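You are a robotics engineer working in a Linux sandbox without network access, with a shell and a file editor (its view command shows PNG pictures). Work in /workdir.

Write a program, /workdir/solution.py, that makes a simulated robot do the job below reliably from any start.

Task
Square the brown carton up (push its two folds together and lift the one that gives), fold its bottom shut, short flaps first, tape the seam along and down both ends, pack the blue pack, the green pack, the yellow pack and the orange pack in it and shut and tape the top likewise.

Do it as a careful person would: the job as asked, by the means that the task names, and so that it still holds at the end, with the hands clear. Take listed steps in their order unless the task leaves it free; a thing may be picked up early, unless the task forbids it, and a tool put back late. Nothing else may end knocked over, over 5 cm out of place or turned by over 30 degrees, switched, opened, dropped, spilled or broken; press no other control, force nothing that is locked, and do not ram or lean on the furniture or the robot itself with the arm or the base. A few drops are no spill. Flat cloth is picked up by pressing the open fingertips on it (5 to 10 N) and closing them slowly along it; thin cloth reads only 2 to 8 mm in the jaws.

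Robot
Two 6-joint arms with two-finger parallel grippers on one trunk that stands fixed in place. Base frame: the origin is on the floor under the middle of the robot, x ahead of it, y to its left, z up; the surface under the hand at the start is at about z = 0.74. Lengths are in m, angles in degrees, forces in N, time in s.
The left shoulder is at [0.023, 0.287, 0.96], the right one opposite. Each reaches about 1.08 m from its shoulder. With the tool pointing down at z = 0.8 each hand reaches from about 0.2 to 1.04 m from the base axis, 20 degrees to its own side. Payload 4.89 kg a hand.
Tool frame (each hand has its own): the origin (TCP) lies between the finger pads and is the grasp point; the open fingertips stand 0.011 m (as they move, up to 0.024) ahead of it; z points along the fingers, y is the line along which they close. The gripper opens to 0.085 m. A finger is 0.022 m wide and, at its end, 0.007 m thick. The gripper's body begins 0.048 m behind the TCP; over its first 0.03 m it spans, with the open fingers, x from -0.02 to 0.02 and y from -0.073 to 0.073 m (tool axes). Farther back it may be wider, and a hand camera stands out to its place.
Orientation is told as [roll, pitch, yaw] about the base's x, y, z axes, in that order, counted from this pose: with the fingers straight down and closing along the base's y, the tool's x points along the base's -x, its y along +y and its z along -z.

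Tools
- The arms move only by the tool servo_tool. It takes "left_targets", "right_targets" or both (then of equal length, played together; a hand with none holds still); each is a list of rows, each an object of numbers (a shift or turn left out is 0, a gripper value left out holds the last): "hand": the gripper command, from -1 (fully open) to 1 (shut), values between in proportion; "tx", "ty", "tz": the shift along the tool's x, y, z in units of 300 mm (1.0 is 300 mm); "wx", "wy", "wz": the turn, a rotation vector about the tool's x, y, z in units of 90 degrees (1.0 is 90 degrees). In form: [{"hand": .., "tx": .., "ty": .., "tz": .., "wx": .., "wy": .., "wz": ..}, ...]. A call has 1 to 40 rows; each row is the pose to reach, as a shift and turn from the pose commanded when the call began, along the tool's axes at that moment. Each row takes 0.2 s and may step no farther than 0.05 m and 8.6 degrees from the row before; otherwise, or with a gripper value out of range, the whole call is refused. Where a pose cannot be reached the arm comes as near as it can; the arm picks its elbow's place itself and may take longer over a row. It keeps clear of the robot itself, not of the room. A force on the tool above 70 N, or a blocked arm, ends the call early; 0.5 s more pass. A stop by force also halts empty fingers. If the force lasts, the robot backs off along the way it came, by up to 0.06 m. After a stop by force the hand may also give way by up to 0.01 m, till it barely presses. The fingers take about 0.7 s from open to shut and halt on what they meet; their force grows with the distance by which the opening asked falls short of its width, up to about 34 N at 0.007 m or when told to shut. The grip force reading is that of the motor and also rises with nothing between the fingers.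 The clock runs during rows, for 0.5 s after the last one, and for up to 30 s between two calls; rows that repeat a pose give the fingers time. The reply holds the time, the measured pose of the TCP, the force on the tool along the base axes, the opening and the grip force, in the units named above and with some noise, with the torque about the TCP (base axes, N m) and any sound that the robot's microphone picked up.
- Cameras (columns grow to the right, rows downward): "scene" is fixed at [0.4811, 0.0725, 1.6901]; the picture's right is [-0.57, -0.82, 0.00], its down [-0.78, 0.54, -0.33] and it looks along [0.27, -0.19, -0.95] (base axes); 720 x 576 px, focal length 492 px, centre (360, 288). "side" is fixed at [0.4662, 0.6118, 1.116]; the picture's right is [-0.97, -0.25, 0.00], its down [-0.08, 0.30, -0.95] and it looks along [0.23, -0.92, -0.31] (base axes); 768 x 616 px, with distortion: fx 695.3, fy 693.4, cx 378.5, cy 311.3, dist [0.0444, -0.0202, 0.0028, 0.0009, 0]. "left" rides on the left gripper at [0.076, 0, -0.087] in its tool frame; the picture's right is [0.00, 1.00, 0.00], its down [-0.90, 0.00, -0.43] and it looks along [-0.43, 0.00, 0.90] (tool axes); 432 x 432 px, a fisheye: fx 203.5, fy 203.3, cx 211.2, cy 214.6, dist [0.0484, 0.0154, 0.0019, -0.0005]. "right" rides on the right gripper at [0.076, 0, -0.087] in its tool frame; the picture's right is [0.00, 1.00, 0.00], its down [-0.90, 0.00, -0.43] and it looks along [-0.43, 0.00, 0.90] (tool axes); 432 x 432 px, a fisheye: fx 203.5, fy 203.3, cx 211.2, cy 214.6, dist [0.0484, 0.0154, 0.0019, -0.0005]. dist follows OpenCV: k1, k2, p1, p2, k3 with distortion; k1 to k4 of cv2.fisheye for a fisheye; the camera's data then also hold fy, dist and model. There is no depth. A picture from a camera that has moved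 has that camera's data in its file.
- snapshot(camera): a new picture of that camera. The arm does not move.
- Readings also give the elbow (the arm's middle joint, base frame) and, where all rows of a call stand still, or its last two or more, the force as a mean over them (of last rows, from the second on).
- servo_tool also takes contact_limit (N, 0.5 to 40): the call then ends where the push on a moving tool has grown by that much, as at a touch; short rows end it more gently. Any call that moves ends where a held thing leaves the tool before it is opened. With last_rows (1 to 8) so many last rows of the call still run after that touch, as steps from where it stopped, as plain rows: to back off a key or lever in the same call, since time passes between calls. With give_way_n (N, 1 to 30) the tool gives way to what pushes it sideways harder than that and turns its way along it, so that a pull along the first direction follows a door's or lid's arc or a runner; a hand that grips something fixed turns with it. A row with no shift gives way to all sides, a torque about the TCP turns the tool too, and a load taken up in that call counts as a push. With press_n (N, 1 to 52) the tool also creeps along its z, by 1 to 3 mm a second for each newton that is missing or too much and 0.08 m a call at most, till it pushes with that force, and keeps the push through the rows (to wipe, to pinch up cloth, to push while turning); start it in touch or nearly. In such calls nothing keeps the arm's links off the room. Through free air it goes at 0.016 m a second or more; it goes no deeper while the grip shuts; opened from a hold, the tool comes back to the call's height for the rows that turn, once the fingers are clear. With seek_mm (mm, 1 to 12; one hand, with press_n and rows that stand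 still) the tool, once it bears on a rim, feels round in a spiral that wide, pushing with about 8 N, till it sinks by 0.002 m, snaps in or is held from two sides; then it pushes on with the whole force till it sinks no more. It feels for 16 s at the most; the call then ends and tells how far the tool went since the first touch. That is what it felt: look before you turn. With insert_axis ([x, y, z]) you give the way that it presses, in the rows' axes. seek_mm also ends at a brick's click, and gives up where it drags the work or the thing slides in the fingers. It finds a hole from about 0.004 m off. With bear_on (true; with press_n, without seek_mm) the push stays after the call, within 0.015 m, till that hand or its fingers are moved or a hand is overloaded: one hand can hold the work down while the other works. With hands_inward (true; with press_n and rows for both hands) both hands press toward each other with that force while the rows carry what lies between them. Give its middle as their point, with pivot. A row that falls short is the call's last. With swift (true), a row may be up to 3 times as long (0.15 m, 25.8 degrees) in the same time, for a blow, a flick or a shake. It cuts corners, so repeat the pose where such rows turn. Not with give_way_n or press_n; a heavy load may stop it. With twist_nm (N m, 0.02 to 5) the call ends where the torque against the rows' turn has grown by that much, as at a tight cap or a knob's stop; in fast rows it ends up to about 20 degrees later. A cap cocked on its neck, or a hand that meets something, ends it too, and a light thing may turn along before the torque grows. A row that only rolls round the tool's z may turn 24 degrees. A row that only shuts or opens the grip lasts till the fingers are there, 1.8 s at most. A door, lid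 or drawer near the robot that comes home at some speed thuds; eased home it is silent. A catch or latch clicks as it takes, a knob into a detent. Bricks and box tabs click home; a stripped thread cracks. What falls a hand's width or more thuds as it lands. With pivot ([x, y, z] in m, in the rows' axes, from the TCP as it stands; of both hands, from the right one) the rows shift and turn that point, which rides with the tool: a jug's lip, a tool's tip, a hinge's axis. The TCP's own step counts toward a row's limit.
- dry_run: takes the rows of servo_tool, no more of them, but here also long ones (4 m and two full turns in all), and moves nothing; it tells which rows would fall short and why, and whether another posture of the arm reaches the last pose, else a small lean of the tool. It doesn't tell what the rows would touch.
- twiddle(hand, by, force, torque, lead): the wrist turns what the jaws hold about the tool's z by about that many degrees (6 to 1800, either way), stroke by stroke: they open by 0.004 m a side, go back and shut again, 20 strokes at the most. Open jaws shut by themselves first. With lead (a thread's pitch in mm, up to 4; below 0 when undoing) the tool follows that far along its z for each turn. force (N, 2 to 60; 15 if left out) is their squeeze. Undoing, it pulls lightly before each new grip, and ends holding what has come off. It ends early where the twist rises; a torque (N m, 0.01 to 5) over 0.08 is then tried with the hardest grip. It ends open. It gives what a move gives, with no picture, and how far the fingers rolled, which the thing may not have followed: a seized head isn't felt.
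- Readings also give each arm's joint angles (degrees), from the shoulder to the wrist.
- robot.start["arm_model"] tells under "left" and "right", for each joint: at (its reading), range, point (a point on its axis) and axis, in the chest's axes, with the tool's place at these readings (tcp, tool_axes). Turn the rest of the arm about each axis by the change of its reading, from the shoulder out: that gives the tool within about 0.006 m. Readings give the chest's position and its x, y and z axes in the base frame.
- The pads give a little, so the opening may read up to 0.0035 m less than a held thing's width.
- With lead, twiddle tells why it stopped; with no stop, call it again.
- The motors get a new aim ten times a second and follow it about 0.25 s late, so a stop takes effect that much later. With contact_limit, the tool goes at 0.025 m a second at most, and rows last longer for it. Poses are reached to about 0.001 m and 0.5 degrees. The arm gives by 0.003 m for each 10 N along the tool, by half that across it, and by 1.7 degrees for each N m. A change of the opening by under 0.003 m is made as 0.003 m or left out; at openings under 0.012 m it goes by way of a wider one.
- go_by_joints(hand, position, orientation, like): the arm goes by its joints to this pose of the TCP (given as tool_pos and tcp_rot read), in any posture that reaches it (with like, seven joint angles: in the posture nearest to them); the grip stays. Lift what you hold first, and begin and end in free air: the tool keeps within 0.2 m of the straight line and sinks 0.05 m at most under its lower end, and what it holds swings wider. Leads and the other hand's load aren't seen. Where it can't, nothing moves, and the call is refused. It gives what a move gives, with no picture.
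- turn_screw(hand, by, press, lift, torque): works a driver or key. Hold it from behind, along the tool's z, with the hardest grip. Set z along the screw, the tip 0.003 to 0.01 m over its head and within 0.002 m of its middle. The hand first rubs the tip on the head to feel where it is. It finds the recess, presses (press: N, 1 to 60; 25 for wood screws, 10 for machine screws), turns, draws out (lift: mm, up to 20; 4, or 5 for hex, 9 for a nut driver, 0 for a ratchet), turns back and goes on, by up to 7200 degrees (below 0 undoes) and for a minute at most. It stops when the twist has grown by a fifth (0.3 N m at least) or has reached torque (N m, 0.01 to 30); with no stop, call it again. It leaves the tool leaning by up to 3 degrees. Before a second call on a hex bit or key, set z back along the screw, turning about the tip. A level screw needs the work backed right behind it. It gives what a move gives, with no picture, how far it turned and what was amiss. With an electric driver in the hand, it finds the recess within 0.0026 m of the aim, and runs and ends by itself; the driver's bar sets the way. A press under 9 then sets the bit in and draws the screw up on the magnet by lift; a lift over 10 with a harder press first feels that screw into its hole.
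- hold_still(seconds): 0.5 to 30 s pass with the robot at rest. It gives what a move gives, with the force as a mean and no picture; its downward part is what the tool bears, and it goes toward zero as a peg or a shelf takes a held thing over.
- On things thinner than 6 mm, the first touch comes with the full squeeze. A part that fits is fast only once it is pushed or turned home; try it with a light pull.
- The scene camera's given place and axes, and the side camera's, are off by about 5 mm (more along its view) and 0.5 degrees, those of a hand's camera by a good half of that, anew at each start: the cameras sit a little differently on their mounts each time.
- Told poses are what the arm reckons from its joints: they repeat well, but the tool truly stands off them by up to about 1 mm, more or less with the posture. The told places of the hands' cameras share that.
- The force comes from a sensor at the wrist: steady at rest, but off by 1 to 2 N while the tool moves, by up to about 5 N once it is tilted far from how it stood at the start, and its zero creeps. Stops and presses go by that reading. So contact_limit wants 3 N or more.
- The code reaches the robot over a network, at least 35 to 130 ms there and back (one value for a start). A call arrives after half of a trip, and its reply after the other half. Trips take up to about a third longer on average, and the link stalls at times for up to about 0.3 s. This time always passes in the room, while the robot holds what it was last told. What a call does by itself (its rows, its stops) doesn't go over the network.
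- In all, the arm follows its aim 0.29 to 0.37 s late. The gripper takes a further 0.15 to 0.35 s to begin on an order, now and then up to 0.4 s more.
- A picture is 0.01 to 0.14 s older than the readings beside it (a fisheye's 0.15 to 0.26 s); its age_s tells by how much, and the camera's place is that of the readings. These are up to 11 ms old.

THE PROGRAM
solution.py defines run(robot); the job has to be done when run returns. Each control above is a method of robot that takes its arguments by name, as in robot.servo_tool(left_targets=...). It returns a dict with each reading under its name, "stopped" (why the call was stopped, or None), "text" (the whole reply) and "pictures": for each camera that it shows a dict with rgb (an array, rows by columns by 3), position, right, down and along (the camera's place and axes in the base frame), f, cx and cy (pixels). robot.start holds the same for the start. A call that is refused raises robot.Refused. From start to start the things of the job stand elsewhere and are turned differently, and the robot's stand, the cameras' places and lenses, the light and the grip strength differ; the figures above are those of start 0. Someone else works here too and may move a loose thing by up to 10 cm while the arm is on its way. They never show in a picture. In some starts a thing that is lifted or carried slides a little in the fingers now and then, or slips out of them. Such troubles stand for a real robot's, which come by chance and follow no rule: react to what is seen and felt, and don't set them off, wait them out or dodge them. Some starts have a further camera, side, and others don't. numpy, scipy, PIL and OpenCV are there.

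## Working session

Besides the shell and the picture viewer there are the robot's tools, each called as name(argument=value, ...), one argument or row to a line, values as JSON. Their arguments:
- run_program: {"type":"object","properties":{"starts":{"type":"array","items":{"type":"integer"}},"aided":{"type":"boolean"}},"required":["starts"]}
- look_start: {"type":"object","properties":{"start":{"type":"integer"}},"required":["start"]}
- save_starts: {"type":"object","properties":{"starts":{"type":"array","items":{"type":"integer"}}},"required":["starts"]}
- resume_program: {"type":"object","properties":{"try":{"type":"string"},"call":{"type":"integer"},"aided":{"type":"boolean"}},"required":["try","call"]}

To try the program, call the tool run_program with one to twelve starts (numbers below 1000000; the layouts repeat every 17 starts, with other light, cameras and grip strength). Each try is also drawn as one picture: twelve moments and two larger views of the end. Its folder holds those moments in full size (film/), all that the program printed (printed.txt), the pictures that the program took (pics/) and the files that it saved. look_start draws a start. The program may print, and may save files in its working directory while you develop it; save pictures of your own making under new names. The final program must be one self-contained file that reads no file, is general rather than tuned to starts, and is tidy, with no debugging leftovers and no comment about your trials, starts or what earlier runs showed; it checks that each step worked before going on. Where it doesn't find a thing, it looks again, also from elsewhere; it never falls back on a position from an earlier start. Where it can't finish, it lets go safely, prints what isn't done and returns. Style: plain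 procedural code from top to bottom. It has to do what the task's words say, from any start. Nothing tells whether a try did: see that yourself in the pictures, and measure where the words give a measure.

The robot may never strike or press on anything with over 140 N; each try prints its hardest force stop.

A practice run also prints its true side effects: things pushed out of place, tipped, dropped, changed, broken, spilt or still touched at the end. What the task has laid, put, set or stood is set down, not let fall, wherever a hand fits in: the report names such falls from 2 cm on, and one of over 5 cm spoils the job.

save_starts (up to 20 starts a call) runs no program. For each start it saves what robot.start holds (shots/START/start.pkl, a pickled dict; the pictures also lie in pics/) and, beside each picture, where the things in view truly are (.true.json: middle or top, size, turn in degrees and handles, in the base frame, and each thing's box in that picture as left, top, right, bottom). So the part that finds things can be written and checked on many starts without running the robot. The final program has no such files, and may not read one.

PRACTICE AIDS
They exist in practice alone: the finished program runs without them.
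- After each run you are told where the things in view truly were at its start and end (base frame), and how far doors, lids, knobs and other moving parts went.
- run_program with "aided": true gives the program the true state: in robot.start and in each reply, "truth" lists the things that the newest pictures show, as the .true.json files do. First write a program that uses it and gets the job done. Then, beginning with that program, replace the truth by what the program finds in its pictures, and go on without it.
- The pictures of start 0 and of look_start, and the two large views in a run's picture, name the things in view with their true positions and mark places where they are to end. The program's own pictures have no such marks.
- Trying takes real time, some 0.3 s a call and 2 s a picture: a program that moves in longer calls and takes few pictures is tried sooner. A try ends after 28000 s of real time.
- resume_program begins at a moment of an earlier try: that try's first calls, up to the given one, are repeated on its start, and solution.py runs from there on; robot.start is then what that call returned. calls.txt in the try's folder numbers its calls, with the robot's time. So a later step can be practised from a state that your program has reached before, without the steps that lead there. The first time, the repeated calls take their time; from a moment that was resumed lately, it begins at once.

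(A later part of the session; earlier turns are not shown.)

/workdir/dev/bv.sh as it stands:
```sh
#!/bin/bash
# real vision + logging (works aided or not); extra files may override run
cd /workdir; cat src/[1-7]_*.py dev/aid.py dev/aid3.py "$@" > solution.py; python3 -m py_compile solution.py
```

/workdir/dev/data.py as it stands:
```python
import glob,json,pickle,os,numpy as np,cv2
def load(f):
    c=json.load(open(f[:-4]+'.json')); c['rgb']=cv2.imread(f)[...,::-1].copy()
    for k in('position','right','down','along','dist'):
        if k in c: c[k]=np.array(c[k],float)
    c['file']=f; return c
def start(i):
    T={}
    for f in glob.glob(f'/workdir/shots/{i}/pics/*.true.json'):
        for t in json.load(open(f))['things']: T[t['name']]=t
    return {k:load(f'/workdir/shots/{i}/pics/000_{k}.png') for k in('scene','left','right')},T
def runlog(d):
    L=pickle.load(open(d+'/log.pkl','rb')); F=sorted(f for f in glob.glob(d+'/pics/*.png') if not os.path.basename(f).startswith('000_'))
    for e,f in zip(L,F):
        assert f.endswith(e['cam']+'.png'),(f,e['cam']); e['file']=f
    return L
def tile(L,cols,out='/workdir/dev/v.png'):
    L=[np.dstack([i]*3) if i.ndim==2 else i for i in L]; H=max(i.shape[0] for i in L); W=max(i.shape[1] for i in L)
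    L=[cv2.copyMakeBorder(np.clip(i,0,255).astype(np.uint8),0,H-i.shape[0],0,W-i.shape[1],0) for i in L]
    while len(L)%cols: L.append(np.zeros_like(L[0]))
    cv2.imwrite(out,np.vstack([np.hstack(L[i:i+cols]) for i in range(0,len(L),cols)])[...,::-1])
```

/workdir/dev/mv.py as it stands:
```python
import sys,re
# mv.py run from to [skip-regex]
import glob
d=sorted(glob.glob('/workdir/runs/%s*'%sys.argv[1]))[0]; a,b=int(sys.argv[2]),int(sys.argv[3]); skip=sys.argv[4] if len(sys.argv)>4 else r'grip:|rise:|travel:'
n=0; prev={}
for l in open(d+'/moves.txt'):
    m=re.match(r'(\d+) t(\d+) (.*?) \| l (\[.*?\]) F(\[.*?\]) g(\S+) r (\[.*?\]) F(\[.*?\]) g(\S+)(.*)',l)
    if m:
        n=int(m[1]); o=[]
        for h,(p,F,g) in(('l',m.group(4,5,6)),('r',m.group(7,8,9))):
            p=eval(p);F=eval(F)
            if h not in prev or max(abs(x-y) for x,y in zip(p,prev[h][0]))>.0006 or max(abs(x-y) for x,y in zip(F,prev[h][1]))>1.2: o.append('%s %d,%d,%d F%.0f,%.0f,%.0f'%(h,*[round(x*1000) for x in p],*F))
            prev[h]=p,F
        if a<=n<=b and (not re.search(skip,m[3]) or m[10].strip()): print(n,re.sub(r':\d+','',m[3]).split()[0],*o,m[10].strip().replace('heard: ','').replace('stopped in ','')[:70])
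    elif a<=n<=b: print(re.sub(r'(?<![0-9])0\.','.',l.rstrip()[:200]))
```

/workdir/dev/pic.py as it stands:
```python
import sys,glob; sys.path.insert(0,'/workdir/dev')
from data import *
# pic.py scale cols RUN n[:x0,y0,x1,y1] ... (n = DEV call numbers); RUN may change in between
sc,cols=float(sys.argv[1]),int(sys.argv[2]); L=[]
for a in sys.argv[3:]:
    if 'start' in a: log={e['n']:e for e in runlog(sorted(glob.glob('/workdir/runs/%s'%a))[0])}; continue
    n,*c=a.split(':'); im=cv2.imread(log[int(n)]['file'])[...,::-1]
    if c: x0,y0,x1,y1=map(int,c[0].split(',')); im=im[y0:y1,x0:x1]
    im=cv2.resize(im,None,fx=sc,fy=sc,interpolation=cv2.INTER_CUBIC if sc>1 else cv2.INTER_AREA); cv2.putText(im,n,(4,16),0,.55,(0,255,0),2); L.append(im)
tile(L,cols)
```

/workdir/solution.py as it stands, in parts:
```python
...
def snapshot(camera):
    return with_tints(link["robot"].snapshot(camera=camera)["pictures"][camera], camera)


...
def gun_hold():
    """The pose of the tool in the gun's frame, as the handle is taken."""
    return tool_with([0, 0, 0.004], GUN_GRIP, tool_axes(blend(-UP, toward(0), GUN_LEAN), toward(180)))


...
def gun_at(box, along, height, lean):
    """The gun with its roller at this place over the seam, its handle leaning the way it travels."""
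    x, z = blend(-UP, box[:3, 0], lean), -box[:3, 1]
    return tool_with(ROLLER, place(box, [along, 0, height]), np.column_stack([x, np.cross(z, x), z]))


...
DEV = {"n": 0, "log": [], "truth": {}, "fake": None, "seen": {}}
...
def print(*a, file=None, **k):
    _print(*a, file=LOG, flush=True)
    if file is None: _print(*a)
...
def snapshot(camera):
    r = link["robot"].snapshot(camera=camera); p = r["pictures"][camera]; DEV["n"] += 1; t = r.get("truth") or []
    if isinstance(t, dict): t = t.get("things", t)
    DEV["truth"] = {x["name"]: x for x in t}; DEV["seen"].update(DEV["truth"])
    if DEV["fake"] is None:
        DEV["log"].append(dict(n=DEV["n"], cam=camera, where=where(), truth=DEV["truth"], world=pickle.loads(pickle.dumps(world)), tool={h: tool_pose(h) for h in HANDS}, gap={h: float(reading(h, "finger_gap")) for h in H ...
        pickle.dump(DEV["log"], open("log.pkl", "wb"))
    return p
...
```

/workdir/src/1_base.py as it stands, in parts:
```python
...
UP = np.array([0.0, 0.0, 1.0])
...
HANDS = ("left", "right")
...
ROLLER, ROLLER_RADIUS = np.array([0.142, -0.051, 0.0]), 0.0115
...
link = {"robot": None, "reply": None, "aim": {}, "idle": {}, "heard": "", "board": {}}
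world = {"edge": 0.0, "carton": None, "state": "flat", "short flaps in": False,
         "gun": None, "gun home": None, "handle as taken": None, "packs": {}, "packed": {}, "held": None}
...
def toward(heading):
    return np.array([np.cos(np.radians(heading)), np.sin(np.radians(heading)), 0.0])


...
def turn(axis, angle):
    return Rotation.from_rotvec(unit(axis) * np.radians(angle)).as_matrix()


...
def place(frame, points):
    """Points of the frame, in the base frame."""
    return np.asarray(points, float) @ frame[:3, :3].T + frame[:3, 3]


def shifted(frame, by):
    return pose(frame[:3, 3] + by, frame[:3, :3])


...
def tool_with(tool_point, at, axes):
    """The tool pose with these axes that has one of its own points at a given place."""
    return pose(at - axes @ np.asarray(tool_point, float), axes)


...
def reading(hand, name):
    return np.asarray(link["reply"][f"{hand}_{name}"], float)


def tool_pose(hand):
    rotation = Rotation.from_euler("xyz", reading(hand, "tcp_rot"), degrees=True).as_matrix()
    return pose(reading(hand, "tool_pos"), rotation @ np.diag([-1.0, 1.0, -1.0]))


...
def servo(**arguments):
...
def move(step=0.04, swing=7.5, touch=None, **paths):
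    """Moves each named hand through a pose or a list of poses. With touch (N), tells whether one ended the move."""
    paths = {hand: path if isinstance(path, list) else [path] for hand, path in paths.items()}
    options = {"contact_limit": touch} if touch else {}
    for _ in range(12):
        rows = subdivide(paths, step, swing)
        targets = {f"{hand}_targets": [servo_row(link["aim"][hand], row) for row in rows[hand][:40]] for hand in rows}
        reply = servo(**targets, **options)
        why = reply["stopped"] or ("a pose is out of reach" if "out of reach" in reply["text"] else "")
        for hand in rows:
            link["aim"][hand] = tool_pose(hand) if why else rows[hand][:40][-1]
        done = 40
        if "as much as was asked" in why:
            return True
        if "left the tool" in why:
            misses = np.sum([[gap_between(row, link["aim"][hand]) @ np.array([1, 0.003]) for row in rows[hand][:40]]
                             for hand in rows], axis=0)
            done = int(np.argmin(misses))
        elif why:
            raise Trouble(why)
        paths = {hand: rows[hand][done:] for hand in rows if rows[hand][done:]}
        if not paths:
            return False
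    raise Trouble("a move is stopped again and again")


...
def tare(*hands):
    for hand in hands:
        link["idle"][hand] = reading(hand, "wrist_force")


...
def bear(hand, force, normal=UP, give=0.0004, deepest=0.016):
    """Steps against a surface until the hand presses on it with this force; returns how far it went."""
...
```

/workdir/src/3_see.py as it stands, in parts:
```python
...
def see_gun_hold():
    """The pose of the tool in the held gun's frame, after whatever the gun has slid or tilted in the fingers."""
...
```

View /workdir/dev/v.png

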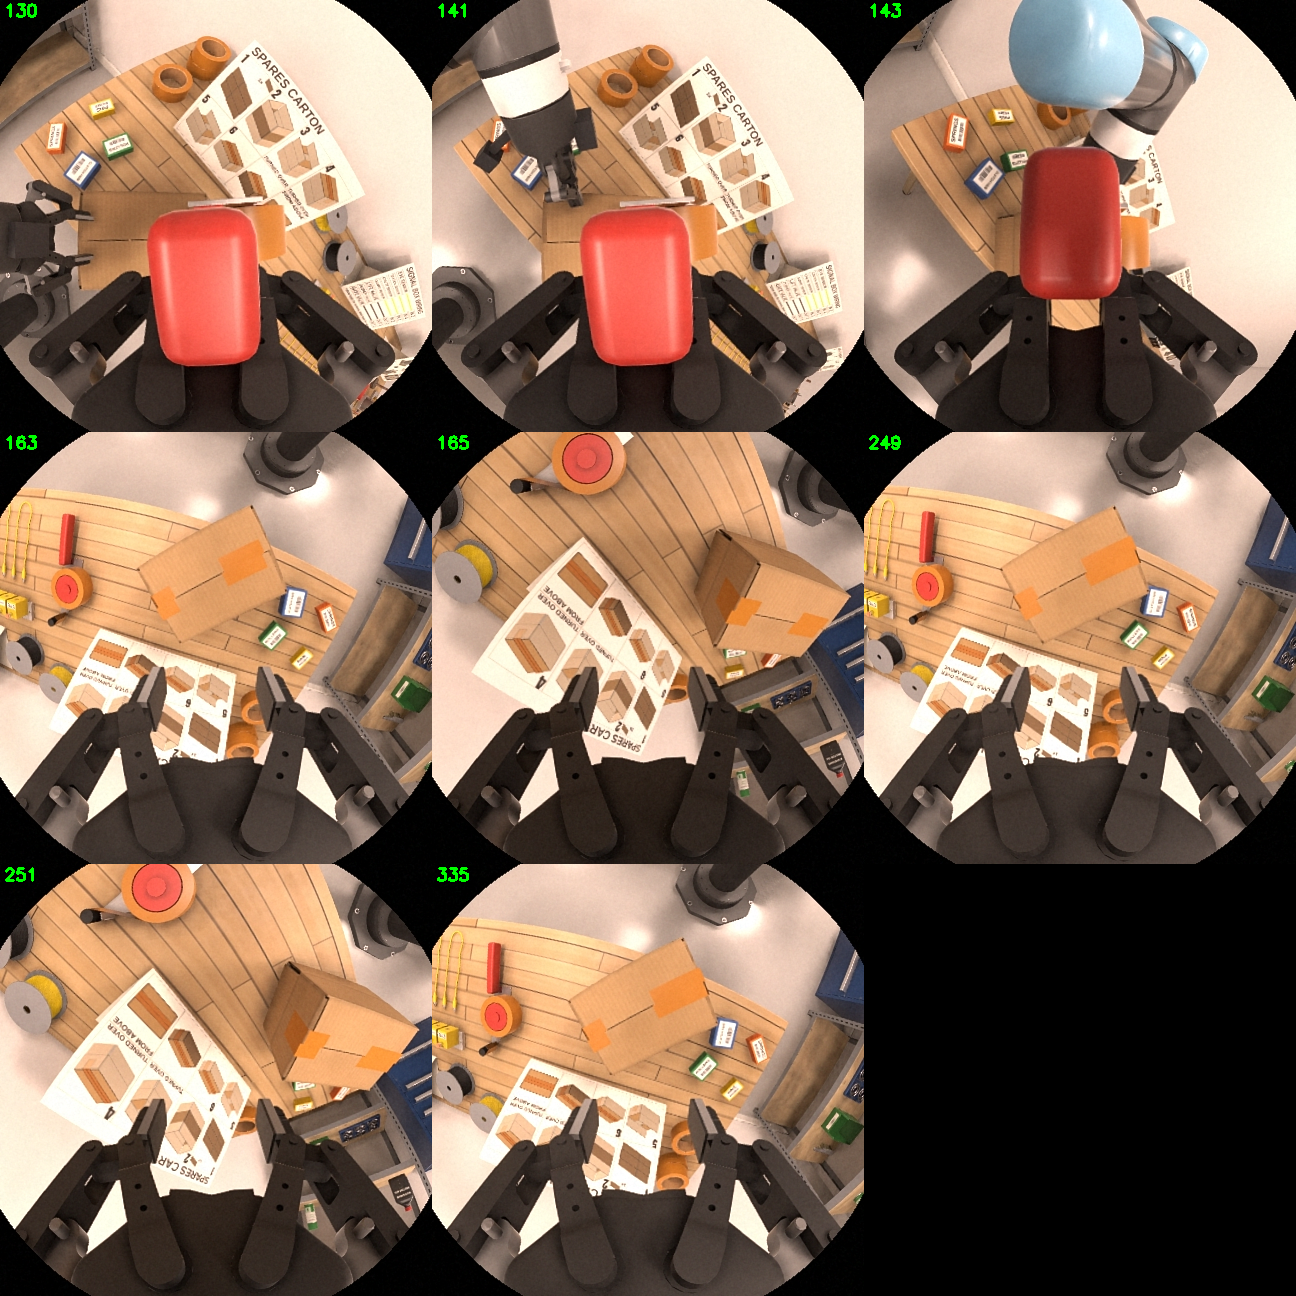

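```bash
cd /workdir; python3 dev/mv.py 028_start1 200 238 ; echo; for r in 028_start2 028_start7 028_start9 027_start0 027_start3; do echo $r; grep -n "lay_strip:11\(1[5-9]\|2[0-2]\|37\|38\)\|lay_strip:10\(7[0-9]\|8[0-9]\|9[0-9]\)" runs/$r/moves.txt | head -0; python3 dev/mv.py $r 0 999 | grep -E "^[0-9]+ (roll|bear) .*r [0-9]" | head -14; done
```

```text
201 take_gun r 799,-559,802 F1,-1,-3 
   >> 204 handle [4.5 .  1.3 2.7] (array([ 1.6,  .7, -2. ]), 92)
205 roll r 890,-292,1076 F1,1,-2 
   >> 206 handle [4.6 .  1.3 2.3] (array([ 1.2,  1.7, -2.2]), 92)
207 roll r 886,-289,1072 F0,1,-2 
   >> 208 handle [4.5 .  1.3 2.7] (array([ .8,  1.1, -1.7]), 92)
209 roll r 871,-274,1072 F2,-0,-2 
210 bear l 689,-106,936 F-2,2,17 r 868,-272,1072 F4,-2,-3 
211 bear r 868,-272,1072 F4,-2,-2 
212 bear r 867,-271,1072 F4,-3,-3 
   >> 213 handle [ 4.5 -.5  1.3  2.2] (array([ 1.7,  1.8, -2.3]), 93)
214 roll l 690,-106,936 F-1,0,17 r 788,-194,1132 F2,0,-3 rip, rip, rip
215 bear r 788,-194,1132 F1,1,4 rip
   >> 216 handle [4.3 .  .8 .1] (array([ 1.4,  1.5, -2.3]), 92)
217 roll r 738,-143,1127 F2,-0,4 
218 lay_strip l 682,-98,948 F0,-0,0 r 738,-143,1127 F1,1,-0 row 4 (left hand): the held thing left the tool; the commanded pose is
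219 lay_strip l 674,-90,968 F-0,-1,-0 r 738,-143,1127 F1,0,-2 
221 lay_strip l 765,-80,953 F0,-1,1 
222 lay_strip l 764,-80,941 F-0,-0,-0 
223 bear l 765,-80,938 F0,-1,3 
224 bear l 765,-80,937 F-2,-1,9 
225 bear l 765,-80,937 F-2,-1,12 
226 bear l 765,-80,936 F-2,-1,14 
   >> 227 handle [ 4.1  .   .5 -.3] (array([ .6,  1.2, -2.4]), 94)
228 roll l 765,-80,936 F-0,-0,14 r 594,-5,1081 F2,-1,1 snap
   >> 229 handle [ 4.2 -.2 -1.8  2.8] (array([ 1.1,  1. , -.7]), 92)
230 roll r 563,15,997 F-2,3,-2 rip, rip, rip
   >> 231 handle [ 4.7  3.5 -2.5  2.9] (array([ 2. , -.8,  1.3]), 92)
232 roll r 578,0,1018 F0,2,-3 
   >> 233 handle [ 4.6  3.5 -2.8  1.4] (array([ 2. , -1.7,  1.3]), 92)
234 roll r 589,-9,1029 F-0,2,-4 
   >> 235 handle [ 4.6  3.4 -2.6  2.6] (array([ 2.1, -1.2,  1.2]), 91)
236 roll r 597,-17,1038 F-1,2,-4 snap
   >> 237 handle [ 4.6  3.2 -2.6  2.6] (array([ 1.8, -.9,  1.1]), 91)
238 roll r 573,7,1044 F2,-1,-3 

028_start2
30 bear r 753,-240,778 F-1,0,4 
31 bear r 753,-240,778 F-2,0,8 
44 bear r 616,-283,778 F-0,-0,8 
99 bear r 686,-139,942 F2,1,6 
100 bear r 686,-139,939 F2,1,5 
101 bear r 686,-139,938 F1,1,10 
102 bear r 686,-139,938 F0,1,13 
126 roll r 829,-242,1073 F0,0,-4 
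128 roll r 826,-237,1067 F0,1,-4 
130 roll r 812,-224,1067 F2,-2,-4 
131 bear r 809,-222,1068 F3,-3,-4 
132 bear r 808,-220,1068 F4,-4,-4 
134 roll l 638,-47,936 F-0,0,15 r 732,-143,1130 F1,0,1 rip, rip, rip
135 bear r 731,-143,1130 F1,0,2 
028_start7
29 bear l 837,-124,774 F-2,2,1 r 897,-345,779 F0,1,4 
34 bear r 897,-345,778 F0,0,7 
35 bear r 897,-345,778 F-0,0,9 
82 bear l 829,-110,942 F-3,4,8 r 795,-161,916 F1,0,4 
86 bear l 829,-110,937 F-2,3,13 r 795,-161,916 F1,1,5 
91 bear r 790,-169,941 F-2,3,8 
92 bear r 790,-169,939 F-2,3,11 
93 bear r 790,-169,939 F-3,3,14 
119 roll r 930,-269,1074 F-2,1,-1 
121 roll r 927,-265,1069 F-0,1,-1 
123 roll r 913,-251,1069 F2,-1,-1 
124 bear r 910,-249,1069 F3,-2,-0 
125 bear r 909,-248,1070 F3,-3,-0 
128 roll l 742,-76,936 F-1,2,16 r 829,-172,1132 F-0,0,5 rip, rip, rip
028_start9
28 bear r 653,-338,778 F1,-0,7 
29 bear r 653,-338,778 F0,-0,10 
75 bear r 687,-173,942 F3,2,7 
76 bear r 687,-173,939 F2,2,7 
77 bear r 687,-173,938 F1,2,12 
78 bear r 687,-173,938 F1,2,14 
103 roll r 834,-271,1067 F2,-1,-3 
105 roll r 830,-267,1062 F1,-2,-4 
107 roll r 816,-253,1062 F2,-3,-3 
108 bear r 814,-250,1063 F4,-4,-3 
109 bear r 811,-248,1063 F5,-5,-4 
110 bear r 810,-248,1064 F6,-5,-4 
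112 roll l 639,-79,936 F1,1,17 r 733,-173,1129 F3,-2,7 rip, rip, rip, rip
113 bear r 734,-173,1130 F3,-2,4 
027_start0
31 bear l 762,-159,775 F0,-2,2 r 730,-385,778 F0,1,2 
34 bear r 730,-385,778 F0,1,6 
36 bear r 730,-385,778 F0,1,8 
82 bear r 686,-195,941 F2,1,6 
83 bear r 686,-195,939 F0,0,7 
84 bear r 686,-196,939 F-0,0,11 
109 roll r 827,-298,1070 F1,-0,-5 
111 roll r 824,-295,1066 F1,-0,-5 
113 roll r 810,-280,1066 F2,-2,-5 
114 bear r 807,-278,1066 F3,-3,-5 
115 bear r 805,-276,1066 F4,-4,-5 
116 bear r 804,-275,1067 F5,-5,-5 
118 roll l 638,-103,936 F-1,-1,17 r 727,-199,1132 F2,-1,5 rip, rip, rip, rip
119 bear r 726,-199,1132 F2,-1,2 
027_start3
29 bear l 686,-12,775 F0,-0,2 r 695,-241,778 F0,0,2 
32 bear r 695,-241,778 F-1,-0,7 
79 bear r 688,-131,940 F0,-1,5 
80 bear r 688,-131,939 F-1,1,8 
81 bear r 688,-131,939 F-2,-1,12 
106 roll r 824,-239,1072 F1,-1,-4 
108 roll r 821,-235,1066 F0,-1,-4 
110 roll r 807,-221,1066 F3,-2,-4 
111 bear r 804,-219,1066 F4,-4,-4 
112 bear l 640,-38,936 F-4,2,17 r 803,-218,1066 F4,-4,-4 
113 bear r 802,-217,1067 F5,-4,-3 
115 roll l 641,-38,936 F-0,-0,17 r 728,-138,1132 F1,-1,6 rip, rip, rip, rip
116 bear r 728,-138,1133 F2,-1,3 
117 bear r 728,-138,1133 F1,0,2 
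```

```bash
cd /workdir; python3 dev/mv.py 028_start2 133 158 | cut -c1-110; echo; python3 dev/mv.py 028_start7 127 150| cut -c1-110; echo; grep "^21[4-9] " runs/028_start1/moves.txt | cut -d'|' -f2 | cut -c1-150
```

```text
134 roll l 638,-47,936 F-0,0,15 r 732,-143,1130 F1,0,1 rip, rip, rip
135 bear r 731,-143,1130 F1,0,2 
   >> 136 handle [ .5 -2.3  4.3  1. ] (array([-.2,  1.7, -2.3]), 91)
137 roll r 681,-92,1126 F0,-0,3 rip, rip
138 lay_strip l 630,-39,951 F0,-0,1 r 681,-91,1126 F-0,0,-1 row 4 (left hand): the held thing left the tool; t
139 lay_strip l 624,-33,969 F0,0,0 r 682,-91,1126 F-0,0,-3 
141 lay_strip l 716,-25,952 F0,0,1 
142 lay_strip l 715,-25,939 F0,0,1 
143 bear l 716,-25,938 F-1,0,6 
144 bear l 716,-25,937 F-1,0,11 
145 bear l 716,-25,937 F-1,0,13 
146 bear l 716,-25,937 F-1,0,15 
   >> 147 handle [ .4 -2.2  4.2  .9] (array([ .3,  1.7, -2.4]), 91)
148 roll r 541,51,1081 F0,-0,2 rip, rip, rip
   >> 149 handle [ .6 -2.   4.3  1.7] (array([ .1,  2.3, -2.5]), 91)
150 roll l 716,-25,937 F1,-2,15 r 514,77,998 F-6,6,-2 rip, rip
   >> 151 handle [.6 .  4.4 1.5] (array([ .8,  .9, -2. ]), 91)
152 roll r 529,62,1019 F-5,5,-3 
   >> 153 handle [.6 .1 4.3 1.3] (array([ .5,  .9, -2.3]), 90)
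154 roll r 539,52,1029 F-4,4,-4 
   >> 155 handle [.5 .  4.1 .5] (array([ 1. ,  .5, -2.1]), 91)
156 roll r 548,44,1038 F-6,6,-1 snap
   >> 157 handle [ .5  .3  3.2 -.8] (array([ .7, -.3, -2. ]), 91)
158 roll r 526,69,1044 F-0,0,-3 

128 roll l 742,-76,936 F-1,2,16 r 829,-172,1132 F-0,0,5 rip, rip, rip
   >> 129 handle [ 2.4 -.1  3.8  .8] (array([ 1.8,  2.3, -2.1]), 92)
130 roll r 779,-120,1127 F-0,0,6 rip, rip
131 lay_strip l 735,-69,948 F-1,2,0 r 778,-119,1127 F-1,1,2 row 4 (left hand): the held thing left the tool; t
132 lay_strip l 729,-63,966 F-1,2,1 
134 lay_strip l 811,-56,952 F0,2,1 
135 lay_strip l 811,-56,940 F-1,2,2 
136 bear l 811,-56,938 F-2,2,5 
137 bear l 811,-56,937 F-2,2,10 
138 bear l 811,-56,936 F-2,2,13 
139 bear l 811,-56,936 F-2,4,14 
   >> 140 handle [ 2.3 -.   3.6  .5] (array([ 2.2,  1.3, -2.8]), 93)
141 roll l 812,-55,936 F-2,2,14 r 634,20,1081 F-0,0,5 rip, rip, rip, rip
   >> 142 handle [ 2.4 -.1  4.3  2.9] (array([ 2.2,  1.4, -2.3]), 92)
143 roll r 606,44,998 F-4,5,-0 rip, rip
   >> 144 handle [2.5 1.3 3.5 1.5] (array([ 2.4,  .8, -2.5]), 91)
145 roll r 622,29,1019 F-3,3,-1 
   >> 146 handle [2.1 1.6 4.5 4.8] (array([ 2.2,  .1, -1.8]), 92)
147 roll r 630,16,1030 F-3,3,-1 
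   >> 148 handle [1.7 1.5 5.2 5.7] (array([ 3.1,  .2, -1.9]), 90)
149 roll r 639,8,1038 F-2,5,-1 snap
   >> 150 handle [2.5 1.5 3.1 1.1] (array([ 2.2,  .6, -.9]), 90)

 l [0.6899, -0.1063, 0.9358] F[-0.7, 0.1, 16.7] g0.0512 r [0.7884, -0.194, 1.1325] F[1.8, 0.0, -2.8] g0.0221  heard: rip, rip, rip
 l [0.6899, -0.1063, 0.9359] F[-0.5, 0.0, 16.3] g0.0512 r [0.7879, -0.1938, 1.1321] F[0.9, 1.1, 4.0] g0.0221  heard: rip
 l [0.6898, -0.1063, 0.9358] F[-0.6, 0.0, 16.4] g0.0508 r [0.7377, -0.1431, 1.1267] F[2.5, -0.2, 3.6] g0.0221 
 l [0.6819, -0.098, 0.9478] F[0.5, -0.5, 0.0] g0.0504 r [0.7377, -0.1428, 1.1267] F[1.2, 0.8, -0.1] g0.0221 stopped in row 4 (left hand): the held thi
 l [0.6735, -0.0902, 0.9677] F[-0.1, -0.6, -0.1] g0.0504 r [0.7382, -0.1432, 1.1269] F[1.2, 0.3, -1.6] g0.0221 
```

```bash
cd /workdir; grep -n "^== \|Trying" runs/028_start9/moves.txt; python3 dev/mv.py 028_start9 0 999 | awk '/== .* shut and tape its top/{f=1} f' | grep -v "^[0-9]* bear l\|carton\|fold_" | head -90 | cut -c1-130
```

```text
1:== 0 draw the hands back
7:== 5 find the things on the bench
25:== 17 square the carton up
58:== 46 stand it bottom up
72:== 57 shut and tape its bottom
173:== 153 lay it on its side
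199:== 173 stand it upright
213:== 184 set it ready for packing
215:== 185 pack the blue pack
232:Trying to pack the blue pack: the fingers have come down on the blue pack.
272:== 222 pack the green pack
301:== 244 pack the yellow pack
327:== 266 pack the orange pack
369:== 307 shut and tape its top
445:Trying to shut and tape its top: the tape gun has slipped out of the fingers.
546:Trying to shut and tape its top: the tape is not along the seam and down both ends.
636:Trying to shut and tape its top: the tape is not along the seam and down both ends.
690:Trying to shut and tape its top: no tape comes off the roll.
758:Trying to shut and tape its top: no tape comes off the roll.
== 307 shut and tape its top
312 come_down l 581,-102,903 F1,1,1 r 752,-270,902 F0,1,1 
326 bear r 688,-218,870 F2,2,9 
327 bear r 688,-218,868 F2,2,9 
328 bear r 688,-218,866 F3,3,9 
329 bear r 688,-218,865 F2,2,10 
330 bear r 688,-218,864 F3,3,13 
331 bear r 688,-218,864 F0,2,15 
   >> 346 gun (array([ .7041, -.5054]), 28)
348 come_down r 654,-550,831 F1,-1,1 
349 take_gun r 653,-550,772 F2,-0,1 
   >> 351 handle [-1.3 -.2  1.5  1.1] (array([ 1.8,  1.4, -.1]), 0)
352 take_gun r 654,-550,802 F1,-0,-3 
   >> 355 handle [-1.1 -.1  7.   1.7] (array([ 1.7,  1.2, -4. ]), 94)
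356 roll r 838,-309,998 F2,-1,-3 
   >> 357 handle [-1.  -.   7.1  2.2] (array([ 2.4,  1.7, -3.5]), 93)
358 roll r 835,-307,993 F1,-0,-3 
   >> 359 handle [-1.  -.1  7.   1.8] (array([ 2.1,  1.1, -3. ]), 93)
360 roll r 819,-291,993 F2,-2,-4 
361 bear r 816,-289,993 F4,-3,-3 
362 bear r 816,-288,994 F5,-4,-3 rip
   >> 363 handle [-1.1 -.3  6.8  1.6] (array([ 1.4,  1.2, -3.3]), 93)
364 roll r 739,-214,1058 F2,-2,6 snap, rip, rip
365 bear r 739,-213,1058 F2,-2,4 rip
366 bear r 739,-213,1059 F2,-1,1 
367 bear r 739,-213,1059 F2,-1,3 
   >> 368 handle [-1.2  .1  6.3 -.3] (array([ 2.1,  1.6, -3.2]), 92)
369 roll r 688,-160,1054 F2,-2,3 
370 lay_strip l 630,-116,875 F2,1,1 r 688,-160,1054 F3,-1,-0 row 4 (left hand): the held thing left the tool; the commanded pose i
371 lay_strip l 623,-110,893 F2,1,1 r 688,-160,1054 F2,-1,-2 
373 lay_strip l 717,-98,880 F1,-0,2 
374 lay_strip l 717,-98,867 F2,-0,2 
378 bear 
   >> 379 handle [-1.3  .1  6.4  .1] (array([ 1.8,  1.4, -3.8]), 94)
380 roll r 544,-20,1008 F3,-2,1 snap, rip
   >> 381 handle [-1.4 -.3  5.2 -.2] (array([ 2. ,  1.9, -2.6]), 92)
382 roll l 717,-98,862 F4,-4,15 r 513,8,934 F-14,12,16 
Trying to shut and tape its top: the tape gun has slipped out of the fingers.
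383 withdraw l 718,-81,886 F1,-0,1 r 520,3,924 F3,-2,-4 
384 withdraw l 719,-82,1044 F1,-1,2 
386 let_go r 519,3,1045 F3,-2,-4 
387 travel r 653,-551,1000 F1,-1,-4 snap
   >> 388 handle [-19.2   1.6   2.5  39.1] (array([-22.6,   1. ,  -4.7]), 1)
389 put_gun_back r 648,-554,862 F3,-2,-4 
390 put_gun_back r 648,-553,829 F2,-3,-3 
393 withdraw r 627,-565,1012 F2,-2,0 
394 withdraw r 627,-565,1050 F2,-2,1 
409 bear r 697,-223,865 F0,-0,5 
410 bear r 697,-223,865 F-1,-0,13 
420 bear 
   >> 426 gun (array([ .7101, -.5358]), 14)
428 come_down r 649,-568,832 F2,-2,0 
429 take_gun r 649,-569,772 F1,-1,1 
   >> 431 handle [-.9 -.6  1.5  1. ] (array([ 2.9,  1.3, -.5]), 0)
432 take_gun r 649,-568,802 F2,-1,-3 
   >> 435 handle [-.6 -.1  7.3  2.9] (array([ 2.2,  1. , -4.6]), 94)
436 roll r 846,-318,999 F1,-0,-3 
   >> 437 handle [-.6 -.1  7.2  2.3] (array([ 2.5,  .7, -4.5]), 92)
438 roll r 844,-314,994 F1,-1,-4 
   >> 439 handle [-.6 -.1  7.3  2.5] (array([ 1.9,  1.1, -4. ]), 93)
440 roll r 828,-301,994 F2,-1,-4 
441 bear r 826,-298,995 F3,-3,-4 
442 bear r 824,-296,995 F6,-4,-3 rip
   >> 443 handle [-.7 -.2  7.   1.5] (array([ 2.4,  1.5, -4.6]), 92)
444 roll r 747,-220,1059 F2,-2,4 snap, rip
445 bear 
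446 bear r 747,-220,1059 F2,-1,3 
   >> 447 handle [-.7  .1  6.5  . ] (array([ 2.5,  1.3, -3.9]), 93)
448 roll r 695,-168,1054 F3,-2,3 
449 lay_strip l 640,-122,874 F1,1,1 r 695,-168,1054 F2,-1,-0 row 4 (left hand): the held thing left the tool; the commanded pose i
450 lay_strip l 634,-116,893 F1,1,1 r 695,-168,1055 F2,-2,-2 
452 lay_strip l 724,-104,880 F1,-0,2 
453 lay_strip l 725,-104,868 F1,-0,2 
   >> 458 handle [-.8  .1  6.5  . ] (array([ 2.2,  1.8, -4.5]), 94)
459 roll r 551,-28,1009 F2,-3,2 snap
   >> 460 handle [-.9 -.3  5.9  .7] (array([ 2.6,  1.8, -3.7]), 93)
461 roll r 524,-5,925 F-1,2,-3 rip, rip, snap, rip
   >> 462 handle [-.3  3.   5.   3.1] (array([ 3.5, -.9, -2. ]), 94)
463 roll r 536,-22,946 F-1,2,-4 
   >> 464 handle [-.2  2.9  5.4  5. ] (array([ 3.3, -1. , -1.6]), 92)
465 roll r 545,-33,957 F0,2,-4 snap
   >> 466 handle [-.8  2.8  6.   5.1] (array([ 4.1, -.9, -1. ]), 91)
467 roll r 521,-10,964 F2,-2,-4 
468 lay_strip r 520,-10,1064 F2,-2,-4 
   >> 472 handle [-.1  .3  7.5  5.5] (array([ 3.9,  .9, -3.1]), 4)
473 put_gun_back r 648,-566,797 F2,-2,-4 
474 put_gun_back r 649,-567,771 F2,-2,-2 row 9 (right hand): the force on the tool changed by as much as was as
   >> 480 tape .25
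   >> 480 tape 1.0
Trying to shut and tape its top: the tape is not along the seam and down both ends.
```

```bash
cd /workdir; sed -n '112,118p' runs/028_start1/calls.txt | cut -c1-160; grep -A3 "^132 " runs/028_start1/moves.txt | head -1 | cut -c1-400
cat > dev/res2.py <<'E'
"""res2.py RUN n : appends a shim that restores the world logged at snapshot n and calls experiment()"""
import sys,glob,pickle,base64
d=sorted(glob.glob('/workdir/runs/%s*'%sys.argv[1]))[0]; marks,am=pickle.load(open(d+'/marks.pkl','rb')); n=int(sys.argv[2])
w=[e for e in pickle.load(open(d+'/log.pkl','rb')) if e['n']<=n][-1]['world']; bd=list(marks.values())[-1][2]
blob=base64.b64encode(pickle.dumps((w,am,bd))).decode()
open('/workdir/solution.py','a').write('''
import base64
def run(robot):
    w, am, link["board"] = pickle.loads(base64.b64decode(%r)); world.update(w); DEV["n"] = %d
    robot.start.update({"arm_model": am, "chest position": [0, 0, .96], "chest axes": np.eye(3)})
    link.update(robot=robot); servo(left_targets=[{"tx": 0.}], right_targets=[{"tx": 0.}])
    for h in HANDS: link["aim"][h] = tool_pose(h)
    experiment()
'''%(blob,n))
E
python3 - <<'E'
s=open('/workdir/src/1_base.py').read()
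s=s.replace('''        for hand in rows:
            link["aim"][hand] = tool_pose(hand) if why else rows[hand][:40][-1]
''','''        link["aim"].update({hand: tool_pose(hand) for hand in HANDS} if why else {hand: rows[hand][:40][-1] for hand in rows})
''')
open('/workdir/src/1_base.py','w').write(s)
E
python3 dev/mv.py 028_start2 116 127 zzz
cat > dev/x1.py <<'E'
def experiment():
    box = world["carton"]; along, across = box[:3, 0], box[:3, 1]
    def H(tilt, trim=0.0):
        return shifted(tool_with(ROLLER, ROLLER, turn([0, 1, 0], tilt)) @ gun_hold(), toward(0) * trim)
    def st(tag):
        F = reading("right", "wrist_force") - link["idle"]["right"]; M = reading("right", "moment") - DEV["M0"]
        r = tool_pose("right")[:3, 3] - place(box, [DEV["x"], 0, .05]); M = M + np.cross(r, F)
        t = DEV["truth"].get("red tape gun", {})
        print(tag, "F", (F @ box[:3, :3]).round(1), "M", (M @ box[:3, :3]).round(3), t.get("tilt"), link["heard"].replace("heard: ", "")); link["heard"] = ""
    for tilt, lean, force in ((0, 25, 6), (-3, 25, 6), (3, 25, 6), (-6, 25, 6), (6, 25, 6), (-9, 25, 6), (9, 25, 6), (0, 25, 3), (0, 25, 10), (0, 35, 6), (0, 15, 6)):
        move(step=.02, right=gun_at(box, .085, .09, lean) @ H(tilt))
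        move(step=.01, right=gun_at(box, .085, .068, lean) @ H(tilt))
        snapshot("right"); tare("right"); DEV["M0"] = reading("right", "moment"); DEV["x"] = .085; link["heard"] = ""
        print("tilt", tilt, "lean", lean, "force", force, "free", DEV["truth"]["red tape gun"]["tilt"])
        move(step=.004, right=gun_at(box, .085, .06, lean) @ H(tilt))
        trim = bear("right", force, give=.0006); st("  down %.4f" % trim)
        for x in (.06, .035):
            move(step=.008, right=shifted(link["aim"]["right"], -along * .025)); DEV["x"] = x
            if x < .05: snapshot("right")
            st("  %.3f" % x)
        move(step=.02, right=shifted(link["aim"]["right"], UP * .07))
E
dev/bv.sh dev/x1.py; python3 dev/res2.py 028_start2 125
```

```text
112 233.9 s snapshot
113 235.7 s servo_tool
114 237.8 s servo_tool
115 243.2 s servo_tool
116 243.3 s snapshot
117 245.6 s servo_tool
118 245.7 s snapshot
132 t269 lay_strip:1130 shut_and_tape:1153 attempt:1353 | l [0.6828, -0.0937, 0.9495] F[0.5, -0.3, -0.9] g0.0496 r [0.7244, -0.1478, 1.1302] F[1.7, -0.7, -0.4] g0.0244 stopped in row 4 (left hand): the held thing left the tool; the commanded pose is now the 
117 travel l 638,-47,936 F-1,0,15 r 734,-493,999 F0,1,0 
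118 come_down r 734,-493,832 F0,0,1 
119 take_gun r 733,-493,772 F0,1,0 
120 grip 
   >> 121 handle [ .8 -2.6  1.5  .4] (array([ 1.1,  2. , -. ]), 0)
122 take_gun r 733,-493,801 F-0,1,-4 
123 rise r 734,-493,969 F0,1,-4 
124 travel r 842,-257,1172 F0,0,-4 
   >> 125 handle [ .5 -1.2  3.9  1.2] (array([-.1,  .8, -2.9]), 92)
126 roll r 829,-242,1073 F0,0,-4 
   >> 127 handle [ .4 -1.1  3.8  .3] (array([ .7,  .6, -3.2]), 91)
```

resume_program(
  try="028_start2",
  call=125,
  aided=true,
)

```text
start 2: the program ran to its end; ended at 387 s after 109 calls; force stops 0; side effects: pk carton back bottom is still touched; pk carton front bottom is still touched; pk gun is still touched; picture: runs/029_start2/film.png
truly, at the start (base frame, m): blue pack middle [0.656, 0.085, 0.757], turned -68.0 degrees; brown carton inside top [0.789, -0.075, 0.818], turned -109.0 degrees; green pack middle [0.884, 0.115, 0.755], turned -31.0 degrees; yellow pack middle [0.748, 0.169, 0.753], turned 111.0 degrees; orange pack middle [0.655, 0.175, 0.754], turned 11.0 degrees; brown carton back bottom flap middle [0.697, -0.201, 0.751], turned to 0.0 degrees (shut 90.0, open 0.0); brown carton right bottom flap middle [0.691, -0.231, 0.744], turned to -0.0 degrees (shut 90.0, open 0.0); brown carton front bottom flap middle [0.747, -0.06, 0.742], turned to 0.0 degrees (shut 90.0, open 0.0); brown carton back wall middle [0.778, -0.23, 0.751], turned to 178.0 degrees (shut 90.0, open 0.0); brown carton right wall middle [0.768, -0.259, 0.744], turned to 2.0 degrees (shut 90.0, open 0.0); brown carton left bottom flap middle [0.761, -0.033, 0.748], turned to 0.0 degrees (shut 90.0, open 0.0); brown carton left wall middle [0.838, -0.06, 0.748], turned to 2.0 degrees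 (shut 90.0, open 0.0); brown carton back top flap middle [0.86, -0.259, 0.751], turned to 0.0 degrees (shut 90.0, open 0.0); brown carton right top flap middle [0.846, -0.286, 0.744], turned to -0.0 degrees (shut 90.0, open 0.0)
truly, at the end (base frame, m): brown carton middle [0.651, -0.167, 0.864], turned -44.0 degrees; blue pack middle [0.656, 0.085, 0.757], turned -68.0 degrees; brown carton inside top [0.705, -0.112, 0.906], turned -44.0 degrees; green pack middle [0.884, 0.115, 0.755], turned -31.0 degrees; yellow pack middle [0.748, 0.169, 0.753], turned 111.0 degrees; orange pack middle [0.655, 0.175, 0.754], turned 11.0 degrees; brown carton left bottom flap middle [0.657, -0.067, 0.908], turned to 90.0 degrees (shut 90.0, open 0.0); brown carton left wall middle [0.631, -0.039, 0.864], turned to 87.7 degrees (shut 90.0, open 0.0); red tape gun middle [0.742, -0.148, 1.142], turned -40.0 degrees; brown carton front bottom flap middle [0.678, -0.14, 0.912], turned to 90.3 degrees (shut 90.0, open 0.0); brown carton back bottom flap middle [0.736, -0.088, 0.912], turned to 90.3 degrees (shut 90.0, open 0.0); brown carton back wall middle [0.763, -0.061, 0.864], turned to 92.3 degrees (shut 90.0, open 0.0); brown carton left top flap middle [0.631, -0.039, 0.781], turned to 0.0 degrees (shut 90.0, open 0.0); brown carton right bottom flap middle [0.757, -0.161, 0.908], turned to 90.0 degrees (shut 90.0, open 0.0); brown carton back top flap middle [0.763, -0.062, 0.778], turned to 0.8 degrees (shut 90.0, open 0.0); brown carton right wall middle [0.783, -0.189, 0.864], turned to 87.7 degrees (shut 90.0, open 0.0)
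truly, parts that move: brown carton back bottom flap turns from 90 (shut) to 0 (open) degrees: 0 at the start, 0 to 90.4 on the way, 90.3 at the end; brown carton right bottom flap turns from 90 (shut) to 0 (open) degrees: -0 at the start, -0 to 92.1 on the way, 90 at the end; brown carton front bottom flap turns from 90 (shut) to 0 (open) degrees: 0 at the start, 0 to 90.3 on the way, 90.3 at the end; brown carton back wall turns from 90 (shut) to 0 (open) degrees: 178 at the start, 45 to 178 on the way, 92.3 at the end; brown carton right wall turns from 90 (shut) to 0 (open) degrees: 2 at the start, 2 to 135.1 on the way, 87.7 at the end; brown carton left bottom flap turns from 90 (shut) to 0 (open) degrees: 0 at the start, 0 to 92.1 on the way, 90 at the end; brown carton left wall turns from 90 (shut) to 0 (open) degrees: 2 at the start, 2 to 135.1 on the way, 87.7 at the end; brown carton back top flap turns from 90 (shut) to 0 (open) degrees: 0 at the start, -1.5 to 0.9 on the way, 0.8 at the end
tilt 0 lean 25 force 6 free 91
  down 0.0026 F [-0.6  0.2  6.6] M [-0.054  0.033 -0.024] 91 rip
  0.060 F [1.5 0.2 6.3] M [-0.029  0.125  0.052] 91 rip
  0.035 F [ 1.2 -0.2  6.5] M [0.027 0.082 0.045] 91 rip
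tilt -3 lean 25 force 6 free 89
  down 0.0029 F [-0.4  0.2  6.6] M [0.116 0.121 0.041] 89 rip
  0.060 F [1.8 0.4 6.3] M [0.049 0.298 0.032] 89 rip
  0.035 F [1.6 0.7 6.2] M [-0.02   0.211 -0.008] 88 rip
tilt 3 lean 25 force 6 free 94
  down 0.0023 F [-0.6  0.3  6.4] M [-0.201 -0.026 -0.069] 94 rip
  0.060 F [1.3 0.1 5.9] M [-0.027  0.135  0.065] 94 rip
  0.035 F [ 1.2 -0.2  5.9] M [-0.037  0.075  0.048] 94 rip
tilt -6 lean 25 force 6 free 86
  down 0.0014 F [-0.8  0.1  6.7] M [ 0.202 -0.051  0.04 ] 86 rip
  0.060 F [ 0.7 -0.1  5.9] M [ 0.181 -0.012  0.005] 86 rip
  0.035 F [ 1.1 -0.5  6. ] M [0.261 0.052 0.027] 86 rip
tilt 6 lean 25 force 6 free 96
  down 0.0027 F [-0.6 -0.3  6.6] M [ 0.02  -0.109 -0.038] 96 rip
  0.060 F [ 0.9 -0.1  7.1] M [-0.047 -0.033  0.017] 96 rip
  0.035 F [ 1.1 -0.3  6.9] M [0.017 0.004 0.036] 96 rip
tilt -9 lean 25 force 6 free 83
  down 0.0011 F [-0.8 -0.   6.7] M [ 0.242 -0.033  0.045] 83 rip
  0.060 F [0.8 0.2 5.7] M [ 0.088 -0.035 -0.033] 83 rip
  0.035 F [ 1.1 -0.4  7.1] M [0.257 0.002 0.03 ] 83 rip
tilt 9 lean 25 force 6 free 99
  down 0.0010 F [-0.6 -0.2  6.6] M [ 0.012 -0.078  0.009] 99 rip
  0.060 F [ 1.3 -0.1  5.7] M [0.002 0.135 0.103] 99 rip
  0.035 F [ 0.9 -0.1  4.2] M [0.035 0.058 0.058] 99 rip
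tilt 0 lean 25 force 3 free 91
  down 0.0013 F [ 0.5 -0.1  3.1] M [0.06  0.211 0.095] 91 
  0.060 F [0.6 0.1 1.6] M [-0.051  0.112 -0.006] 91 
  0.035 F [ 0.4 -0.3  1.8] M [0.125 0.037 0.041] 91 
tilt 0 lean 25 force 10 free 91
  down 0.0065 F [-0.6  0.2  9.9] M [-0.052  0.056  0.055] 91 rip
  0.060 F [ 1.6 -0.1  8. ] M [0.022 0.103 0.099] 91 rip
  0.035 F [ 1.2 -0.2  7.8] M [ 0.011 -0.012  0.066] 91 rip
tilt 0 lean 35 force 6 free 91
  down 0.0041 F [-0.8  0.2  6.1] M [-0.046 -0.036 -0.022] 91 snaprip
  0.060 F [ 0.7 -0.6  5.3] M [ 0.104 -0.032  0.064] 91 rip
  0.035 F [ 0.1 -0.1  5.1] M [ 0.    -0.101 -0.033] 91 rip
tilt 0 lean 15 force 6 free 92
  down 0.0034 F [-0.6  0.4  6.7] M [-0.095 -0.06  -0.031] 92 rip
  0.060 F [1.2 0.1 7.3] M [-0.08   0.095  0.033] 92 rip
  0.035 F [0.9 0.1 8. ] M [-0.114 -0.019  0.002] 91 rip
```

```bash
cd /workdir; cat > dev/x1.py <<'E'
def experiment():
    box = world["carton"]; along, across = box[:3, 0], box[:3, 1]
    def st(tag):
        F = reading("right", "wrist_force") - link["idle"]["right"]
        print(tag, "F", (F @ box[:3, :3]).round(1), link["heard"].replace("heard: ", ""), end=" | "); link["heard"] = ""
    H = see_gun_hold()
    for lean in (0, 25, 40, 58):
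        move(step=.02, right=gun_at(box, .13, .12, lean) @ H); print("free", lean, (reading("right", "wrist_force") @ box[:3, :3]).round(1))
    for lean, force, step in ((25, 3, .008), (25, 4, .008), (25, 5, .008), (25, 6, .008), (25, 7, .008), (25, 8, .008), (25, 10, .008), (25, 5, .003), (25, 5, .015), (40, 5, .008), (40, 8, .008)):
        move(step=.02, right=gun_at(box, .095, .09, lean) @ H)
        move(step=.01, right=gun_at(box, .095, .068, lean) @ H)
        tare("right"); print(link["heard"], "\nlean", lean, "force", force, step, end=": "); link["heard"] = ""
        move(step=.004, right=gun_at(box, .095, .062, lean) @ H)
        trim = bear("right", force, give=.0006); st("down %.4f" % trim)
        for x in (.06, .035):
            move(step=step, right=shifted(link["aim"]["right"], -along * .03))
            st("")
        move(step=.02, right=shifted(link["aim"]["right"], UP * .07))
E
dev/bv.sh dev/x1.py; python3 dev/res2.py 028_start1 116; python3 dev/pic.py 1 3 028_start9 381 388 480 478
```

```text
(no output)
```

resume_program(
  try="028_start1",
  call=116,
  aided=true,
)

```text
start 1: the program ran to its end; ended at 382 s after 110 calls; force stops 0; side effects: pk carton back bottom is still touched; pk carton front bottom is still touched; pk gun is still touched; picture: runs/030_start1/film.png
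truly, at the start (base frame, m): brown carton middle [0.769, -0.147, 0.742], turned -72.0 degrees; blue pack middle [0.76, 0.042, 0.757], turned -166.0 degrees; brown carton inside top [0.729, -0.16, 0.818], turned -72.0 degrees; green pack middle [0.863, 0.034, 0.755], turned 162.0 degrees; yellow pack middle [0.898, 0.149, 0.753], turned 161.0 degrees; orange pack middle [0.761, 0.16, 0.754], turned 49.0 degrees; brown carton back bottom flap middle [0.735, -0.316, 0.751], turned to 0.0 degrees (shut 90.0, open 0.0); brown carton right bottom flap middle [0.748, -0.343, 0.744], turned to -0.0 degrees (shut 90.0, open 0.0); brown carton front bottom flap middle [0.687, -0.174, 0.742], turned to 0.0 degrees (shut 90.0, open 0.0); brown carton left bottom flap middle [0.681, -0.144, 0.748], turned to 0.0 degrees (shut 90.0, open 0.0); brown carton back wall middle [0.816, -0.289, 0.751], turned to 178.0 degrees (shut 90.0, open 0.0); brown carton left wall middle [0.76, -0.118, 0.748], turned to 2.0 degrees (shut 90.0, open 0.0); brown carton left top flap middle [0.838, -0.092, 0.748], turned to 0.0 degrees (shut 90.0, open 0.0); brown carton right wall middle [0.826, -0.318, 0.744], turned to 2.0 degrees (shut 90.0, open 0.0); brown carton front top flap middle [0.851, -0.119, 0.742], turned to 0.0 degrees (shut 90.0, open 0.0)
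truly, at the end (base frame, m): brown carton middle [0.704, -0.227, 0.864], turned -43.0 degrees; blue pack middle [0.76, 0.042, 0.757], turned -166.0 degrees; brown carton inside top [0.757, -0.171, 0.906], turned -43.0 degrees; green pack middle [0.863, 0.034, 0.755], turned 162.0 degrees; yellow pack middle [0.898, 0.149, 0.753], turned 161.0 degrees; orange pack middle [0.761, 0.16, 0.754], turned 49.0 degrees; brown carton left bottom flap middle [0.707, -0.127, 0.908], turned to 90.0 degrees (shut 90.0, open 0.0); brown carton left wall middle [0.681, -0.099, 0.864], turned to 88.0 degrees (shut 90.0, open 0.0); red tape gun middle [0.746, -0.162, 1.131], turned -46.0 degrees; brown carton front bottom flap middle [0.73, -0.199, 0.912], turned to 90.3 degrees (shut 90.0, open 0.0); brown carton back bottom flap middle [0.787, -0.146, 0.912], turned to 90.3 degrees (shut 90.0, open 0.0); brown carton back wall middle [0.813, -0.118, 0.864], turned to 92.0 degrees (shut 90.0, open 0.0); brown carton left top flap middle [0.681, -0.1, 0.781], turned to 0.0 degrees (shut 90.0, open 0.0); brown carton right bottom flap middle [0.809, -0.219, 0.908], turned to 90.0 degrees (shut 90.0, open 0.0); brown carton back top flap middle [0.813, -0.118, 0.778], turned to 0.5 degrees (shut 90.0, open 0.0); brown carton front top flap middle [0.705, -0.226, 0.778], turned to 2.1 degrees (shut 90.0, open 0.0)
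truly, parts that move: brown carton back bottom flap turns from 90 (shut) to 0 (open) degrees: 0 at the start, 0 to 90.4 on the way, 90.3 at the end; brown carton right bottom flap turns from 90 (shut) to 0 (open) degrees: -0 at the start, -0 to 93.6 on the way, 90 at the end; brown carton front bottom flap turns from 90 (shut) to 0 (open) degrees: 0 at the start, 0 to 90.3 on the way, 90.3 at the end; brown carton left bottom flap turns from 90 (shut) to 0 (open) degrees: 0 at the start, 0 to 93.7 on the way, 90 at the end; brown carton back wall turns from 90 (shut) to 0 (open) degrees: 178 at the start, 45 to 178 on the way, 92 at the end; brown carton left wall turns from 90 (shut) to 0 (open) degrees: 2 at the start, 2 to 135.1 on the way, 88 at the end; brown carton left top flap turns from 90 (shut) to 0 (open) degrees: 0 at the start, 0 to 0 on the way, 0 at the end; brown carton right wall turns from 90 (shut) to 0 (open) degrees: 2 at the start, 2 to 135.1 on the way, 88 at the end
free 0 [-0.2  0.5 -3. ]
free 25 [ 1.4  0.4 -3.5]
free 40 [ 2.4  0.7 -3.2]
free 58 [ 3.3 -0.4 -3.3]
 
lean 25 force 3 0.008
down 0.0045 F [-0.4 -0.1  2.9] rip
 F [ 0.6 -0.1  2.4] 
 F [ 0.6 -0.2  2. ] 
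heard: snap 
lean 25 force 4 0.008
down 0.0056 F [0.3 0.6 3.8] 
 F [0.7 0.1 4.7] rip
 F [ 0.6 -0.2  4.1] rip
 
lean 25 force 5 0.008
down 0.0055 F [-0.1  0.2  4.5] snap
 F [0.6 0.3 3.4] rip
 F [ 0.4 -0.1  5.2] rip
 
lean 25 force 6 0.008
down 0.0067 F [-0.1 -0.1  5.9] snaprip
 F [1.4 0.7 6.3] rip
 F [0.7 0.3 6.2] rip
 
lean 25 force 7 0.008
down 0.0077 F [-0.4 -0.1  7. ] snaprip
 F [0.7 0.4 7.6] rip
 F [1.3 0.1 6.8] rip
 
lean 25 force 8 0.008
down 0.0091 F [-0.2 -0.8  7.9] snaprip
 F [ 1.6 -0.3  6.9] rip
 F [ 1.4 -0.4  7. ] rip
 
lean 25 force 10 0.008
down 0.0107 F [-0.7  0.4 10. ] snaprip
 F [ 1.8 -0.   8.1] rip
 F [1.9 0.1 8.2] rip
 
lean 25 force 5 0.003
down 0.0074 F [-0.7  0.1  5.3] snaprip
 F [ 1.1 -0.   5.3] rip
 F [0.3 0.3 3.9] rip, rip
 
lean 25 force 5 0.015
down 0.0073 F [0.6 0.5 5.5] snaprip
 F [0.7 0.4 5.1] rip
 F [ 1.4 -0.   3.6] rip
heard: snap 
lean 40 force 5 0.008
down 0.0062 F [-0.4  0.3  5.1] 
 F [ 0.7 -0.1  4.4] rip, rip
 F [ 0.3 -0.6  4.3] rip
heard: snap 
lean 40 force 8 0.008
down 0.0093 F [-1.1  0.9  7.9] rip
 F [0.6 0.1 5.2] rip
 F [0.6 0.2 5.2] rip
```

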